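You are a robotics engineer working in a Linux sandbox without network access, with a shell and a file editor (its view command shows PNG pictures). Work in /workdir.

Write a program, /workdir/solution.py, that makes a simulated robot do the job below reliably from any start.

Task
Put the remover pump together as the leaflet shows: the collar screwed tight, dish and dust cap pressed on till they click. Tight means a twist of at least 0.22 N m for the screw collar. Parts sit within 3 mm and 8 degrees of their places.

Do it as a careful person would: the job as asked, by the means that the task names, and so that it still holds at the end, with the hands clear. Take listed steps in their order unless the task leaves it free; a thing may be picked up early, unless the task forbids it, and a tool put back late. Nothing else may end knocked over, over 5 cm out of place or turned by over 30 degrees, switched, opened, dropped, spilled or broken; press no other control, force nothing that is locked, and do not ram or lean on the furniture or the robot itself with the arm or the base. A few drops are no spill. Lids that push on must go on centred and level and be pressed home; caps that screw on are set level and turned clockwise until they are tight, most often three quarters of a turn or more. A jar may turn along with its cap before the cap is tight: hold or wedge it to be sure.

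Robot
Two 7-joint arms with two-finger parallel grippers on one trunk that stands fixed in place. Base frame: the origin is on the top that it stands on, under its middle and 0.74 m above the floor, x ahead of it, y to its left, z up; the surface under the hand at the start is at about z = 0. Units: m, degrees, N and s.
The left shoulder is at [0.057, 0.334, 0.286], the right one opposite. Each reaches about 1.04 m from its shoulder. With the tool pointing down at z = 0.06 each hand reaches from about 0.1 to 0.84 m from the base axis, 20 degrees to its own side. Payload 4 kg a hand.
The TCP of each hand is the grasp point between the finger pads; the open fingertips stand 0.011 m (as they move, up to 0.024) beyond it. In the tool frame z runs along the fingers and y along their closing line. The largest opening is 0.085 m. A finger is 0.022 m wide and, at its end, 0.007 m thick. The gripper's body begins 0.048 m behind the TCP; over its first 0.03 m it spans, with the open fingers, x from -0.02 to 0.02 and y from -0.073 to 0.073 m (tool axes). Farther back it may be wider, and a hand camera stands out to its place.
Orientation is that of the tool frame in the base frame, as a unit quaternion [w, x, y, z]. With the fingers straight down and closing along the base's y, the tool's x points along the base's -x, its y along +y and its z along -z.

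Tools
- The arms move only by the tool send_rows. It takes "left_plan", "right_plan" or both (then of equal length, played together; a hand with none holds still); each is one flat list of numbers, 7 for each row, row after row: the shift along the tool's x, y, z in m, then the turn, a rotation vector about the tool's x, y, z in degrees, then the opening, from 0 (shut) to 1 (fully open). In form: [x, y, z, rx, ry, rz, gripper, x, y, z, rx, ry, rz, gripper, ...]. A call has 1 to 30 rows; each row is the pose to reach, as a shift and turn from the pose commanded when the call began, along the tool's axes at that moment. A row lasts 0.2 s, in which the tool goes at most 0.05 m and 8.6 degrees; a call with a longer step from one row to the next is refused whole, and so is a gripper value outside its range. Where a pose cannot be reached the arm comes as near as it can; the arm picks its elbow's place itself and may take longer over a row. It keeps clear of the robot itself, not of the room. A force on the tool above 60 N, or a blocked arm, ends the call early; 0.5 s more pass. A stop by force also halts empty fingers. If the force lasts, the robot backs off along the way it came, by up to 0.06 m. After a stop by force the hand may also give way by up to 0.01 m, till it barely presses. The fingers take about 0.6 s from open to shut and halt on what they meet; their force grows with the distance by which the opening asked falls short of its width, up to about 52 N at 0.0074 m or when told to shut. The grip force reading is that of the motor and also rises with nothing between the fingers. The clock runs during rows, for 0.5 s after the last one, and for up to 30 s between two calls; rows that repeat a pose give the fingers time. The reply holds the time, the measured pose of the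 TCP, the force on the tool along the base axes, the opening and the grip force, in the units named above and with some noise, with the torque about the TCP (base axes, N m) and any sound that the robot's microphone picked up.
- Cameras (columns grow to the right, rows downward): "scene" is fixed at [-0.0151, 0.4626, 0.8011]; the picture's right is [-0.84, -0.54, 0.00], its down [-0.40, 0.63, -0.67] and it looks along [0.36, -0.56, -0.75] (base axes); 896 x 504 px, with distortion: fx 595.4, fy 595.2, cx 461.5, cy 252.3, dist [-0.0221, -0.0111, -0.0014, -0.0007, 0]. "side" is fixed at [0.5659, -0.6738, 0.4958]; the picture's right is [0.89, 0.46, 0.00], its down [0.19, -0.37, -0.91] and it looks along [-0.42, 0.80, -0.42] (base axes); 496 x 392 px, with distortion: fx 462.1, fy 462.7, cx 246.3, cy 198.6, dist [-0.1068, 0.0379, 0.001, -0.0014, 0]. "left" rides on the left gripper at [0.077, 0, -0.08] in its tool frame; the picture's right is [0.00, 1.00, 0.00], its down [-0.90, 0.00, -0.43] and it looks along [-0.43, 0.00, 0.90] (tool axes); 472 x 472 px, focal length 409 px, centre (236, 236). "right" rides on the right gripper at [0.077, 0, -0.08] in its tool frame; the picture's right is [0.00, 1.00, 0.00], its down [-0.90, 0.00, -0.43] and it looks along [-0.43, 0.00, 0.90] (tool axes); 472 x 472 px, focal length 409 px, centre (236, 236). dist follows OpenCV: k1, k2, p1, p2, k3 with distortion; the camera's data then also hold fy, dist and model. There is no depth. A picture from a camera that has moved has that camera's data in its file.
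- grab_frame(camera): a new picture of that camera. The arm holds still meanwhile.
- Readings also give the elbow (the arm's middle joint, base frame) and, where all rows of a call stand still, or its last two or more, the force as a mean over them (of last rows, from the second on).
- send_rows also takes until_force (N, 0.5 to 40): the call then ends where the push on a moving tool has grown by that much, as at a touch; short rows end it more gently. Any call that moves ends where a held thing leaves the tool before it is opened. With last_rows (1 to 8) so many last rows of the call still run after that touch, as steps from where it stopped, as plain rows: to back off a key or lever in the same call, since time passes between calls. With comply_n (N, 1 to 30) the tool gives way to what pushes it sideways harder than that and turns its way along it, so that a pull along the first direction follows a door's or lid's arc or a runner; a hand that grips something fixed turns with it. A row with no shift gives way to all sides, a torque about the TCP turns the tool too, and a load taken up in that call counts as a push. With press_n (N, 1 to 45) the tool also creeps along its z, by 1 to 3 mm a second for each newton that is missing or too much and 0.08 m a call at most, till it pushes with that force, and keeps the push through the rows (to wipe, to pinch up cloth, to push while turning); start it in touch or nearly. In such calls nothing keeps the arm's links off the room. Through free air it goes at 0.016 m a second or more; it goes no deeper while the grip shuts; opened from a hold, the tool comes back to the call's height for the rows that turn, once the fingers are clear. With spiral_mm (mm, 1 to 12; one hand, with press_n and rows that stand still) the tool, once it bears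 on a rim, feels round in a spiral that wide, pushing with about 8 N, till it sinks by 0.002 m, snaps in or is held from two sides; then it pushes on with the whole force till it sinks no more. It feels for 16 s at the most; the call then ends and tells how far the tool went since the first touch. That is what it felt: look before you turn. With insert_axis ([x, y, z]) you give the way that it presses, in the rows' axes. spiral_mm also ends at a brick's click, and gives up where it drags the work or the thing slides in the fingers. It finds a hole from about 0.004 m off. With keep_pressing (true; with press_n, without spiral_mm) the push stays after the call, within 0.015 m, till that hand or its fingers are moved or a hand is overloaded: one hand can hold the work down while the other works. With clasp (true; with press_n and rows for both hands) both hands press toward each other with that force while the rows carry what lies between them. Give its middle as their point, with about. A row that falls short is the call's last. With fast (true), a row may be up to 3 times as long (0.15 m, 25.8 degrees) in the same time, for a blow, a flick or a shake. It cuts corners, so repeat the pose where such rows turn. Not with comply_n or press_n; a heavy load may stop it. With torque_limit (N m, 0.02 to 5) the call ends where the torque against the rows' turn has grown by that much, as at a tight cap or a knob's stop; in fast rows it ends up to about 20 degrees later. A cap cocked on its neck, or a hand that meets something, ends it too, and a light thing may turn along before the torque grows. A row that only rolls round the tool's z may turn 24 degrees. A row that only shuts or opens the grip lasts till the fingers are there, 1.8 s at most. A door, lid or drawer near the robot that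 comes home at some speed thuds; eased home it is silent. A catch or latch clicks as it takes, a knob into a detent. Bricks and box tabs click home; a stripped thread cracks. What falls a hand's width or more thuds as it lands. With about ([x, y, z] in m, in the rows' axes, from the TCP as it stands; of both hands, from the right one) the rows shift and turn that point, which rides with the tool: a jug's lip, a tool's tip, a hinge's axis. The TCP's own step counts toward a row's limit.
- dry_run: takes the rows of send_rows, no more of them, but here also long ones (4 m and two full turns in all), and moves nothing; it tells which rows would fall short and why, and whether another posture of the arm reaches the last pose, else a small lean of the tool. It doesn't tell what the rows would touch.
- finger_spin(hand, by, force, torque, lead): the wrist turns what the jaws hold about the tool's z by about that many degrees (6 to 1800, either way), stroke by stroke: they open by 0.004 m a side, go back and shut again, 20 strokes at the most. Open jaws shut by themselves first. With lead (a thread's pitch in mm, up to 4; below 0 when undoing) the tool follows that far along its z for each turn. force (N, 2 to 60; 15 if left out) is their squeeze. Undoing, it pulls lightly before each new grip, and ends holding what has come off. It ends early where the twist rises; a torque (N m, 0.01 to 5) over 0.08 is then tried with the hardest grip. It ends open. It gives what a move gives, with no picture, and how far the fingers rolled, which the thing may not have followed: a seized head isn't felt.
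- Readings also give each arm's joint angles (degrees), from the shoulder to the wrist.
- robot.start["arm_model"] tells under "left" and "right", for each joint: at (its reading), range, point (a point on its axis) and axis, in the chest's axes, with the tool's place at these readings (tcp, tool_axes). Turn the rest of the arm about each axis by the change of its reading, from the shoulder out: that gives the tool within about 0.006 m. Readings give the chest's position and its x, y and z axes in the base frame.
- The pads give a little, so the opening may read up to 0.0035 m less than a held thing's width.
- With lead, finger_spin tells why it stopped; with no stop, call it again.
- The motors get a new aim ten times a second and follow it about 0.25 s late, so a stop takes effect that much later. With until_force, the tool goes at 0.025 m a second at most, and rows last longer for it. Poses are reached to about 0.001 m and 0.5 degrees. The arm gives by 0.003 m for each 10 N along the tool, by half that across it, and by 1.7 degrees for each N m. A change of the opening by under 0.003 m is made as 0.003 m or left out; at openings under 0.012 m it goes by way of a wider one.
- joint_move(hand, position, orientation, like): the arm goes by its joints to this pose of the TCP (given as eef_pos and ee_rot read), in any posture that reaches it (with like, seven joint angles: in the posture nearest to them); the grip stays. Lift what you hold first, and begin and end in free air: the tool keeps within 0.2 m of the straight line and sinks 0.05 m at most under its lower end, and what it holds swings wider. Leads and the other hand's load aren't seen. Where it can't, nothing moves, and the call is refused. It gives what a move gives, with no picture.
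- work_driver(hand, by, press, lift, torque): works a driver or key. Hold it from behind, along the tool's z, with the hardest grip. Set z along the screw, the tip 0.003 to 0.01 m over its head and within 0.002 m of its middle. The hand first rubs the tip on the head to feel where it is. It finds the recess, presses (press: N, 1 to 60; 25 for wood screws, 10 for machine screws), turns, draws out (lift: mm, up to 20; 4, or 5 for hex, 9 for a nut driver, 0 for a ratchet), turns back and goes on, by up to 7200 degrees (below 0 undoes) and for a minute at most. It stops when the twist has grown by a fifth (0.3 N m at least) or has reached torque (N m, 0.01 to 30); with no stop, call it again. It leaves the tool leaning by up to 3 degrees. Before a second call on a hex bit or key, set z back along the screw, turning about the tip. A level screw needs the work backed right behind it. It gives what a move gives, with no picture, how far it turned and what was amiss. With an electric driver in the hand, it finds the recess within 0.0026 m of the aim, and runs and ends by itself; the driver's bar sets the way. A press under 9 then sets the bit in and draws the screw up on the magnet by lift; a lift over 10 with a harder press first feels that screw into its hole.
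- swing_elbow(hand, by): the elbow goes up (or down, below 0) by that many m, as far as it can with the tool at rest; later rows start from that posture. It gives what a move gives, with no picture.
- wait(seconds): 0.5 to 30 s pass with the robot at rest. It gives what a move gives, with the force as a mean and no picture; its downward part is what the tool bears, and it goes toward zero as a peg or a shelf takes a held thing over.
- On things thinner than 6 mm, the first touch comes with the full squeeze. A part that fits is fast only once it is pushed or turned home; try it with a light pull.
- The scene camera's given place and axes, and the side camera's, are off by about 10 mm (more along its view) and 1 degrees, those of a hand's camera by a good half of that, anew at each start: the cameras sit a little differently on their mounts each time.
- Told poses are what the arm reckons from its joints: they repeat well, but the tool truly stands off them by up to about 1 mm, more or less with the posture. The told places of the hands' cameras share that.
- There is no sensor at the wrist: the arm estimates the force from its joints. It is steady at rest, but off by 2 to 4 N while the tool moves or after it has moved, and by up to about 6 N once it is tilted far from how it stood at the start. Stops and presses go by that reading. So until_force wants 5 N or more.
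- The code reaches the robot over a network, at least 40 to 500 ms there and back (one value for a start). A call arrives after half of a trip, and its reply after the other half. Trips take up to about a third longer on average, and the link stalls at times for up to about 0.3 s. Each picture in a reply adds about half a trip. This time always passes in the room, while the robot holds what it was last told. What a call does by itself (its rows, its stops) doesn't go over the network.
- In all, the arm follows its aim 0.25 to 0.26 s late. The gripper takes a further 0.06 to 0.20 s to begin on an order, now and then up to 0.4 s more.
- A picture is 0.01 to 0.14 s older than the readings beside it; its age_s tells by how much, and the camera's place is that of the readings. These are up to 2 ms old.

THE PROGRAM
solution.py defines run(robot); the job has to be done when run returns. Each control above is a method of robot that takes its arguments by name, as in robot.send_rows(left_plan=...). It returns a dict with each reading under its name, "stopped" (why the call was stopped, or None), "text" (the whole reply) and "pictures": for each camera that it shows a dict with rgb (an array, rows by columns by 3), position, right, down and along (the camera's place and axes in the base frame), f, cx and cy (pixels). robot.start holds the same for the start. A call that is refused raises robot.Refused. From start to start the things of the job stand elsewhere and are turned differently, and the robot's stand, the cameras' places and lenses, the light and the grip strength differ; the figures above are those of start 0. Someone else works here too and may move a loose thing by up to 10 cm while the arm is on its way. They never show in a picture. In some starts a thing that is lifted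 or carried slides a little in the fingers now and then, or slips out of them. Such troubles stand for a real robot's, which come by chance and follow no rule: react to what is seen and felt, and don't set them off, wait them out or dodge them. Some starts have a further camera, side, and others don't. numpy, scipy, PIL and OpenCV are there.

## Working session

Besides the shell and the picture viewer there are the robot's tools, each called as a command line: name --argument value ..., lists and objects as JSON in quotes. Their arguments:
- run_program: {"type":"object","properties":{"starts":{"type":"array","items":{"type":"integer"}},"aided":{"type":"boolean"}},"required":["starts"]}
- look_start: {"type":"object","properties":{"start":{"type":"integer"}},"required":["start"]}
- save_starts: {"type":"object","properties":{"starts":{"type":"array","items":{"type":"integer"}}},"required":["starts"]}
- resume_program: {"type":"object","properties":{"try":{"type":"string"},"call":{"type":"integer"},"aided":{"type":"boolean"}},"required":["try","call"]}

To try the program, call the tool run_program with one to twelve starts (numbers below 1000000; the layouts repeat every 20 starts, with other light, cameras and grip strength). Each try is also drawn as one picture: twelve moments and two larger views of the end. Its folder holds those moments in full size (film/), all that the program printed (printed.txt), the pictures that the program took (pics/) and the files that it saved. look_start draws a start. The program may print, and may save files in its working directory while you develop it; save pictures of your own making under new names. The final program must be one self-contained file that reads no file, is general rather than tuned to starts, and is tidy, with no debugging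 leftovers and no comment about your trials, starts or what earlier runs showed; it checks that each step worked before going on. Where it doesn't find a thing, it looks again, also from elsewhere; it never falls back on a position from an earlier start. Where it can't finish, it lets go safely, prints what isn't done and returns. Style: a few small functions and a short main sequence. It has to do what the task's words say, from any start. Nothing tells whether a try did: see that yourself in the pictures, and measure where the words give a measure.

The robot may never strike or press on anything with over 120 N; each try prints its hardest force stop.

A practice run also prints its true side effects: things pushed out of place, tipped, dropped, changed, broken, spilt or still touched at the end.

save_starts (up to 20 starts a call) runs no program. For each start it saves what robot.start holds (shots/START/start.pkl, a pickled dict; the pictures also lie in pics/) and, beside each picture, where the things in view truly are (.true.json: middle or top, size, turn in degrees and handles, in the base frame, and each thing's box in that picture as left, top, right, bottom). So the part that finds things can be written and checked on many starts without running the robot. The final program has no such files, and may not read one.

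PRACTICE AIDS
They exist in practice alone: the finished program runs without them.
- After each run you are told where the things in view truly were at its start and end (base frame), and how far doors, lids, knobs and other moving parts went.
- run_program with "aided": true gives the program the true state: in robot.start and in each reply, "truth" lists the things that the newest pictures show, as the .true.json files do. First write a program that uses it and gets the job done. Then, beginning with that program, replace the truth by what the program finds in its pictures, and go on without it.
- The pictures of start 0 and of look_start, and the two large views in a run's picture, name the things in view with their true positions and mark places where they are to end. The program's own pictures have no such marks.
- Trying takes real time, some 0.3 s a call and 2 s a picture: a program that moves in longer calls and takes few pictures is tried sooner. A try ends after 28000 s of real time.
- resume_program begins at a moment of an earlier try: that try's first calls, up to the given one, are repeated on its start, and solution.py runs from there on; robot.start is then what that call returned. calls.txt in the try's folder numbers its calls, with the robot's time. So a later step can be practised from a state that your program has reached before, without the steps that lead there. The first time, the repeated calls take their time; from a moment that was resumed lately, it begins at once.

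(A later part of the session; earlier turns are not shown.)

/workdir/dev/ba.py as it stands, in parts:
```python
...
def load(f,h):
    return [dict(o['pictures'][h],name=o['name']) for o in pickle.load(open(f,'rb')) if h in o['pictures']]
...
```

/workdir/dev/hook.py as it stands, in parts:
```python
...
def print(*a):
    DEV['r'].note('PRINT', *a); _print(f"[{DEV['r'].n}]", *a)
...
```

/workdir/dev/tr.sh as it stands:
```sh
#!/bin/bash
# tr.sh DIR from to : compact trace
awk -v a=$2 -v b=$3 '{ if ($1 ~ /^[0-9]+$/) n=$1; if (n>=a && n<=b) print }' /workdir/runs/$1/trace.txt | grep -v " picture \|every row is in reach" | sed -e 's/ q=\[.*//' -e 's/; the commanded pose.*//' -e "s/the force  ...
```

run_program --starts '[3,46,48,57,49,50,41,56]' --aided true

```text
start 3: the program ran to its end; ended at 527 s after 295 calls; force stops 0; side effects: none; picture: runs/025_start3/film.png
truly, at the start (base frame, m): neck seal middle [0.257, 0.152, 0.02], turned -84.0 degrees; pump barrel middle [0.402, -0.085, 0.021], turned 14.0 degrees; coil spring middle [0.277, 0.112, 0.024], turned 43.0 degrees; pump plunger middle [0.378, 0.326, 0.016], turned 50.0 degrees; screw collar middle [0.433, -0.017, 0.015], turned 54.0 degrees; pump dish middle [0.286, 0.007, 0.018], turned -111.0 degrees; dust cap middle [0.31, -0.064, 0.03], turned -70.0 degrees; pump bottle middle [0.346, 0.071, 0.051], turned -84.0 degrees; remover pump leaflet middle [0.569, 0.071, 0.133], turned -83.0 degrees; small work board middle [0.306, 0.067, 0.037], turned -84.0 degrees; wrapping paper pack middle [0.548, 0.525, 0.016], turned -81.0 degrees; ribbon reel middle [0.634, -0.22, 0.015], turned 6.0 degrees
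truly, at the end (base frame, m): neck seal middle [0.356, 0.072, 0.09], turned -83.0 degrees; pump barrel middle [0.356, 0.071, 0.06], turned -148.0 degrees; coil spring middle [0.357, 0.072, 0.08], turned 40.0 degrees; pump plunger middle [0.356, 0.071, 0.11], turned 44.0 degrees; screw collar middle [0.356, 0.071, 0.092], turned 39.0 degrees; pump dish middle [0.356, 0.071, 0.125], turned -112.0 degrees; dust cap middle [0.356, 0.071, 0.117], turned -70.0 degrees; hand towel middle [0.387, -0.824, 0.15], its own corners [[0.285, -1.053, 0.142], [0.294, -1.051, 0.148], [0.299, -1.054, 0.154], [0.289, -1.036, 0.16]], 26% lying open; purple shorts middle [0.231, 0.61, 0.038], its own corners (two of the hem, then the upper outer ends) [[0.226, 0.564, 0.005], [0.355, 0.587, 0.005], [0.341, 0.691, 0.01], [0.191, 0.7, 0.006]], the middle of its top edge [0.304, 0.639, 0.005], 18% lying open; washing tub middle [0.251, 0.619, 0.043], turned 6.0 degrees; wrapping paper pack middle [0.548, 0.525, 0.016], turned -81.0 degrees
[103] Trouble with the spring: something is in the way
[295] The pump is assembled.

start 46: the program ran to its end; ended at 333 s after 249 calls; force stops 0; side effects: rp spring is still touched; picture: runs/025_start46/film.png
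truly, at the start (base frame, m): neck seal middle [0.214, 0.128, 0.02], turned -97.0 degrees; pump barrel middle [0.379, 0.064, 0.011], turned -111.0 degrees; coil spring middle [0.347, 0.029, 0.006], turned -97.0 degrees; pump plunger middle [0.24, 0.246, 0.026], turned 104.0 degrees; screw collar middle [0.375, 0.139, 0.015], turned -138.0 degrees; pump dish middle [0.19, -0.05, 0.018], turned -97.0 degrees; dust cap middle [0.215, -0.173, 0.03], turned -118.0 degrees; remover pump leaflet middle [0.51, 0.002, 0.133], turned -97.0 degrees; wrapping paper pack middle [0.582, 0.426, 0.016], turned -94.0 degrees; ribbon reel middle [0.497, -0.319, 0.015], turned -7.0 degrees; pump bottle middle [0.282, 0.029, 0.051], turned -97.0 degrees; small work board middle [0.243, 0.034, 0.037], turned -97.0 degrees; ribbon reel middle [0.441, -0.443, 0.015], turned -7.0 degrees
truly, at the end (base frame, m): neck seal middle [0.283, 0.03, 0.09], turned -95.0 degrees; pump barrel middle [0.283, 0.031, 0.061], turned -165.0 degrees; coil spring middle [0.3, 0.62, 0.308], turned -115.0 degrees; pump plunger middle [0.24, 0.246, 0.026], turned 104.0 degrees; screw collar middle [0.375, 0.139, 0.015], turned -138.0 degrees; pump dish middle [0.19, -0.05, 0.018], turned -97.0 degrees; dust cap middle [0.215, -0.173, 0.03], turned -118.0 degrees; purple shorts middle [0.293, 0.581, 0.038], its own corners (two of the hem, then the upper outer ends) [[0.277, 0.537, 0.005], [0.408, 0.53, 0.005], [0.419, 0.634, 0.01], [0.275, 0.677, 0.006]], the middle of its top edge [0.371, 0.592, 0.005], 18% lying open; washing tub middle [0.315, 0.585, 0.043], turned -7.0 degrees; hand towel middle [0.12, -0.852, 0.15], its own corners [[-0.032, -1.052, 0.142], [-0.023, -1.052, 0.148], [-0.019, -1.055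, 0.154], [-0.024, -1.036, 0.16]], 26% lying open; ribbon reel middle [0.441, -0.443, 0.015], turned -7.0 degrees
[122] Trouble with the spring: no hand can reach there
[130] Trouble with the spring: no hand can reach there
[138] Trouble with the spring: no hand can reach there
[146] Trouble with the spring: no hand can reach there
[154] Trouble with the spring: no hand can reach there
[162] Trouble with the spring: no hand can reach there
[170] Trouble with the spring: no hand can reach there
[178] Trouble with the spring: no hand can reach there
[186] Trouble with the spring: no hand can reach there
[194] Trouble with the spring: no hand can reach there
[202] Trouble with the spring: no hand can reach there
[210] Trouble with the spring: no hand can reach there
[218] Trouble with the spring: no hand can reach there
[226] Trouble with the spring: no hand can reach there
[234] Trouble with the spring: no hand can reach there
[249] Not done: spring, plunger, collar, dish, cap

start 48: the program ran to its end; ended at 795 s after 404 calls; force stops 0; side effects: none; picture: runs/025_start48/film.png
truly, at the start (base frame, m): neck seal middle [0.198, 0.15, 0.02], turned -96.0 degrees; pump barrel middle [0.278, 0.266, 0.02], turned -69.0 degrees; coil spring middle [0.281, 0.197, 0.024], turned 40.0 degrees; pump plunger middle [0.226, 0.315, 0.006], turned -174.0 degrees; screw collar middle [0.249, -0.015, 0.025], turned 171.0 degrees; pump dish middle [0.212, -0.195, 0.008], turned 2.0 degrees; dust cap middle [0.201, -0.082, 0.03], turned -118.0 degrees; remover pump leaflet middle [0.457, 0.016, 0.133], turned -99.0 degrees; pump bottle middle [0.267, 0.052, 0.051], turned -96.0 degrees; wrapping paper pack middle [0.563, 0.452, 0.016], turned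 -93.0 degrees; small work board middle [0.227, 0.056, 0.037], turned -96.0 degrees; ribbon reel middle [0.485, -0.294, 0.015], turned -6.0 degrees; purple shorts middle [0.272, 0.603, 0.038], its own corners (two of the hem, then the upper outer ends) [[0.257, 0.559, 0.005], [0.388, 0.554, 0.005], [0.397, 0.658, 0.01], [0.253, 0.7, 0.006]], the middle of its top edge [0.35, 0.615, 0.005], 18% lying open; washing tub middle [0.293, 0.607, 0.043], turned -6.0 degrees
truly, at the end (base frame, m): neck seal middle [0.274, 0.047, 0.09], turned -103.0 degrees; pump barrel middle [0.274, 0.047, 0.06], turned -22.0 degrees; coil spring middle [0.274, 0.048, 0.08], turned 43.0 degrees; pump plunger middle [0.274, 0.046, 0.11], turned 55.0 degrees; screw collar middle [0.274, 0.046, 0.092], turned 154.0 degrees; pump dish middle [0.274, 0.046, 0.125], turned 2.0 degrees; dust cap middle [0.274, 0.046, 0.117], turned -118.0 degrees; purple shorts middle [0.272, 0.603, 0.038], its own corners (two of the hem, then the upper outer ends) [[0.257, 0.559, 0.005], [0.388, 0.554, 0.005], [0.397, 0.658, 0.01], [0.253, 0.7, 0.006]], the middle of its top edge [0.35, 0.615, 0.005], 18% lying open; washing tub middle [0.293, 0.607, 0.043], turned -6.0 degrees; hand towel middle [0.114, -0.831, 0.15], its own corners [[-0.035, -1.033, 0.142], [-0.027, -1.032, 0.148], [-0.022, -1.036, 0.154], [-0.028, -1.017, 0.16]], 26% lying open; ribbon reel middle [0.431, -0.419, 0.015], turned -6.0 degrees; wrapping paper pack middle [0.563, 0.452, 0.016], turned -93.0 degrees
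[147] Trouble with the plunger: it is not where it was
[187] Trouble with the plunger: it is not where it was
[366] Trouble with the cap: it is not where it was
[404] The pump is assembled.

start 57: the program ran to its end; ended at 1772 s after 932 calls; force stops 0; side effects: none; picture: runs/025_start57/film.png
truly, at the start (base frame, m): neck seal middle [0.188, 0.067, 0.02], turned -95.0 degrees; pump barrel middle [0.341, 0.002, 0.011], turned 148.0 degrees; coil spring middle [0.335, 0.094, 0.007], turned -99.0 degrees; pump plunger middle [0.275, 0.237, 0.006], turned 37.0 degrees; screw collar middle [0.288, -0.115, 0.025], turned -30.0 degrees; pump dish middle [0.165, -0.296, 0.008], turned 81.0 degrees; dust cap middle [0.262, -0.199, 0.03], turned 37.0 degrees; remover pump leaflet middle [0.49, -0.048, 0.133], turned -95.0 degrees; pump bottle middle [0.261, -0.029, 0.051], turned -95.0 degrees; wrapping paper pack middle [0.544, 0.379, 0.016], turned -92.0 degrees; ribbon reel middle [0.489, -0.369, 0.015], turned -5.0 degrees; small work board middle [0.221, -0.026, 0.037], turned -95.0 degrees
truly, at the end (base frame, m): neck seal middle [0.281, -0.051, 0.09], turned -100.0 degrees; pump barrel middle [0.28, -0.051, 0.06], turned 80.0 degrees; coil spring middle [0.279, -0.052, 0.08], turned 32.0 degrees; pump plunger middle [0.28, -0.051, 0.11], turned 162.0 degrees; screw collar middle [0.28, -0.051, 0.092], turned -44.0 degrees; dust cap middle [0.28, -0.052, 0.119], turned 32.0 degrees; purple shorts middle [0.249, 0.522, 0.038], its own corners (two of the hem, then the upper outer ends) [[0.235, 0.478, 0.005], [0.366, 0.476, 0.005], [0.372, 0.58, 0.01], [0.226, 0.618, 0.006]], the middle of its top edge [0.326, 0.536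, 0.005], 18% lying open; washing tub middle [0.27, 0.527, 0.043], turned -5.0 degrees; ribbon reel middle [0.439, -0.495, 0.015], turned -5.0 degrees; hand towel middle [0.135, -0.917, 0.15], its own corners [[-0.008, -1.123, 0.142], [0.0, -1.122, 0.148], [0.005, -1.126, 0.154], [-0.001, -1.107, 0.16]], 26% lying open
[138] Trouble with the spring: it did not land on its seat
[172] Trouble with the plunger: it is not where it was
[210] Trouble with the plunger: it is not where it was
[248] Trouble with the plunger: it is not where it was
[286] Trouble with the plunger: it is not where it was
[324] Trouble with the plunger: it is not where it was
[362] Trouble with the plunger: it is not where it was
[405] Trouble with the plunger: it is not where it was
[443] Trouble with the plunger: it is not where it was
[479] Trouble with the plunger: the arm was stopped on its way
[615] Trouble with the dish: the arm was stopped on its way
[647] Trouble with the dish: the arm was stopped on its way
[932] Not done: cap

start 49: the program ran to its end; ended at 560 s after 275 calls; force stops 0; side effects: none; picture: runs/025_start49/film.png
truly, at the start (base frame, m): neck seal middle [0.233, 0.039, 0.02], turned -89.0 degrees; pump barrel middle [0.343, 0.126, 0.021], turned 3.0 degrees; coil spring middle [0.401, -0.022, 0.014], turned -75.0 degrees; pump plunger middle [0.262, 0.211, 0.016], turned 55.0 degrees; screw collar middle [0.395, -0.164, 0.015], turned -141.0 degrees; pump dish middle [0.272, -0.296, 0.012], turned -110.0 degrees; dust cap middle [0.252, -0.18, 0.03], turned 146.0 degrees; remover pump leaflet middle [0.544, -0.048, 0.133], turned -89.0 degrees; pump bottle middle [0.314, -0.05, 0.051], turned -89.0 degrees; ribbon reel middle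 [0.573, -0.367, 0.015], turned 1.0 degrees; small work board middle [0.274, -0.05, 0.037], turned -89.0 degrees; ribbon reel middle [0.534, -0.498, 0.015], turned 1.0 degrees
truly, at the end (base frame, m): neck seal middle [0.321, -0.047, 0.09], turned -95.0 degrees; pump barrel middle [0.321, -0.048, 0.06], turned 175.0 degrees; coil spring middle [0.321, -0.049, 0.08], turned -93.0 degrees; pump plunger middle [0.322, -0.048, 0.11], turned 45.0 degrees; screw collar middle [0.321, -0.047, 0.092], turned -160.0 degrees; pump dish middle [0.322, -0.048, 0.125], turned -115.0 degrees; dust cap middle [0.321, -0.047, 0.117], turned 144.0 degrees; purple shorts middle [0.253, 0.498, 0.038], its own corners (two of the hem, then the upper outer ends) [[0.243, 0.453, 0.005], [0.374, 0.463, 0.005], [0.371, 0.567, 0.01], [0.222, 0.591, 0.006]], the middle of its top edge [0.329, 0.519, 0.005], 18% lying open; washing tub middle [0.274, 0.505, 0.043], turned 1.0 degrees; hand towel middle [0.268, -0.945, 0.15], its own corners [[0.144, -1.163, 0.142], [0.153, -1.162, 0.148], [0.157, -1.165, 0.154], [0.15, -1.146, 0.16]], 26% lying open; ribbon reel middle [0.534, -0.498, 0.015], turned 1.0 degrees
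[275] The pump is assembled.

start 50: the program ran to its end; ended at 585 s after 286 calls; force stops 0; side effects: none; picture: runs/025_start50/film.png
truly, at the start (base frame, m): neck seal middle [0.211, 0.048, 0.02], turned -91.0 degrees; pump barrel middle [0.34, 0.114, 0.019], turned 94.0 degrees; coil spring middle [0.382, -0.179, 0.014], turned 11.0 degrees; pump plunger middle [0.213, 0.128, 0.026], turned -91.0 degrees; screw collar middle [0.289, -0.139, 0.025], turned -91.0 degrees; pump dish middle [0.329, -0.277, 0.015], turned -64.0 degrees; dust cap middle [0.379, -0.121, 0.02], turned -80.0 degrees; remover pump leaflet middle [0.52, -0.047, 0.133], turned -91.0 degrees; ribbon reel middle [0.54, -0.367, 0.015], turned -1.0 degrees; pump bottle middle [0.29, -0.044, 0.051], turned -91.0 degrees; ribbon reel middle [0.498, -0.497, 0.015], turned -1.0 degrees; small work board middle [0.25, -0.043, 0.037], turned -91.0 degrees
truly, at the end (base frame, m): neck seal middle [0.295, -0.046, 0.09], turned -102.0 degrees; pump barrel middle [0.294, -0.045, 0.06], turned -169.0 degrees; coil spring middle [0.293, -0.044, 0.08], turned -18.0 degrees; pump plunger middle [0.294, -0.044, 0.11], turned -90.0 degrees; screw collar middle [0.295, -0.045, 0.092], turned -109.0 degrees; pump dish middle [0.294, -0.044, 0.125], turned -73.0 degrees; dust cap middle [0.295, -0.045, 0.117], turned -77.0 degrees; purple shorts middle [0.243, 0.506, 0.038], its own corners (two of the hem, then the upper outer ends) [[0.231, 0.461, 0.005], [0.362, 0.468, 0.005], [0.362, 0.572, 0.01], [0.214, 0.6, 0.006]], the middle of its top edge [0.318, 0.525, 0.005], 18% lying open; washing tub middle [0.263, 0.512, 0.043], turned -1.0 degrees; hand towel middle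 [0.222, -0.937, 0.15], its own corners [[0.092, -1.152, 0.142], [0.101, -1.151, 0.148], [0.105, -1.154, 0.154], [0.098, -1.136, 0.16]], 26% lying open; ribbon reel middle [0.498, -0.497, 0.015], turned -1.0 degrees
[286] The pump is assembled.

start 41: the program ran to its end; ended at 448 s after 270 calls; force stops 0; side effects: none; picture: runs/025_start41/film.png
truly, at the start (base frame, m): neck seal middle [0.243, 0.163, 0.02], turned -84.0 degrees; pump barrel middle [0.405, 0.122, 0.015], turned 47.0 degrees; coil spring middle [0.297, 0.127, 0.024], turned -141.0 degrees; pump plunger middle [0.27, 0.345, 0.016], turned 125.0 degrees; screw collar middle [0.412, -0.034, 0.02], turned -146.0 degrees; pump dish middle [0.259, -0.016, 0.018], turned -84.0 degrees; dust cap middle [0.328, -0.04, 0.03], turned -23.0 degrees; pump bottle middle [0.332, 0.082, 0.051], turned -84.0 degrees; remover pump leaflet middle [0.56, 0.106, 0.133], turned -84.0 degrees; small work board middle [0.292, 0.078, 0.037], turned -84.0 degrees; ribbon reel middle [0.619, -0.21, 0.015], turned 6.0 degrees
truly, at the end (base frame, m): neck seal middle [0.334, 0.091, 0.09], turned -89.0 degrees; pump barrel middle [0.334, 0.091, 0.06], turned -173.0 degrees; coil spring middle [0.334, 0.09, 0.08], turned -149.0 degrees; pump plunger middle [0.334, 0.091, 0.11], turned 118.0 degrees; screw collar middle [0.334, 0.091, 0.092], turned -163.0 degrees; pump dish middle [0.334, 0.091, 0.125], turned -83.0 degrees; dust cap middle [0.334, 0.091, 0.117], turned -23.0 degrees; hand towel middle [0.37, -0.814, 0.15], its own corners [[0.267, -1.042, 0.142], [0.275, -1.04, 0.148], [0.28, -1.043, 0.154], [0.271, -1.025, 0.16]], 26% lying open; purple shorts middle [0.219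, 0.622, 0.038], its own corners (two of the hem, then the upper outer ends) [[0.214, 0.575, 0.005], [0.343, 0.598, 0.005], [0.33, 0.702, 0.01], [0.18, 0.712, 0.006]], the middle of its top edge [0.292, 0.65, 0.005], 18% lying open; washing tub middle [0.239, 0.63, 0.043], turned 6.0 degrees; wrapping paper pack middle [0.536, 0.535, 0.016], turned -81.0 degrees
[270] The pump is assembled.

start 56: the program ran to its end; ended at 708 s after 375 calls; force stops 0; side effects: none; picture: runs/025_start56/film.png
truly, at the start (base frame, m): neck seal middle [0.251, 0.131, 0.02], turned -88.0 degrees; pump barrel middle [0.387, -0.142, 0.019], turned -31.0 degrees; coil spring middle [0.283, 0.008, 0.024], turned 13.0 degrees; pump plunger middle [0.279, 0.307, 0.016], turned -84.0 degrees; screw collar middle [0.396, -0.022, 0.022], turned 111.0 degrees; pump dish middle [0.256, -0.049, 0.018], turned -88.0 degrees; dust cap middle [0.297, -0.177, 0.03], turned 95.0 degrees; remover pump leaflet middle [0.554, 0.106, 0.133], turned -86.0 degrees; pump bottle middle [0.334, 0.044, 0.051], turned -88.0 degrees; small work board middle [0.294, 0.043, 0.037], turned -88.0 degrees; ribbon reel middle [0.602, -0.265, 0.015], turned 2.0 degrees; ribbon reel middle [0.567, -0.397, 0.015], turned 2.0 degrees
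truly, at the end (base frame, m): neck seal middle [0.336, 0.049, 0.09], turned -92.0 degrees; pump barrel middle [0.335, 0.048, 0.061], turned -144.0 degrees; coil spring middle [0.334, 0.049, 0.08], turned 16.0 degrees; pump plunger middle [0.335, 0.048, 0.11], turned -86.0 degrees; screw collar middle [0.336, 0.048, 0.095], turned 82.0 degrees; pump dish middle [0.256, -0.049, 0.018], turned -88.0 degrees; dust cap middle [0.297, -0.177, 0.03], turned 95.0 degrees; hand towel middle [0.315, -0.852, 0.15], its own corners [[0.198, -1.073, 0.142], [0.206, -1.072, 0.148], [0.211, -1.075, 0.154], [0.203, -1.057, 0.16]], 26% lying open; purple shorts middle [0.257, 0.59, 0.038], its own corners (two of the hem, then the upper outer ends) [[0.248, 0.544, 0.005], [0.378, 0.559, 0.005], [0.372, 0.663, 0.01], [0.223, 0.682, 0.006]], the middle of its top edge [0.331, 0.614, 0.005], 18% lying open; washing tub middle [0.277, 0.597, 0.043], turned 2.0 degrees; wrapping paper pack middle [0.567, 0.484, 0.016], turned -85.0 degrees
[189] Trouble with the collar: the bottle is not where it was
[206] Trouble with the collar: the bottle is not to be seen
[220] Trouble with the collar: the bottle is not to be seen
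[234] Trouble with the collar: the bottle is not to be seen
[248] Trouble with the collar: the bottle is not to be seen
[262] Trouble with the collar: the bottle is not to be seen
[276] Trouble with the collar: the bottle is not to be seen
[290] Trouble with the collar: the bottle is not to be seen
[304] Trouble with the collar: the bottle is not to be seen
[318] Trouble with the collar: the bottle is not to be seen
[332] Trouble with the collar: the bottle is not to be seen
[346] Trouble with the collar: the bottle is not to be seen
[360] Trouble with the collar: the bottle is not to be seen
[374] Trouble with the collar: the bottle is not to be seen
[375] Not done: collar, dish, cap
```

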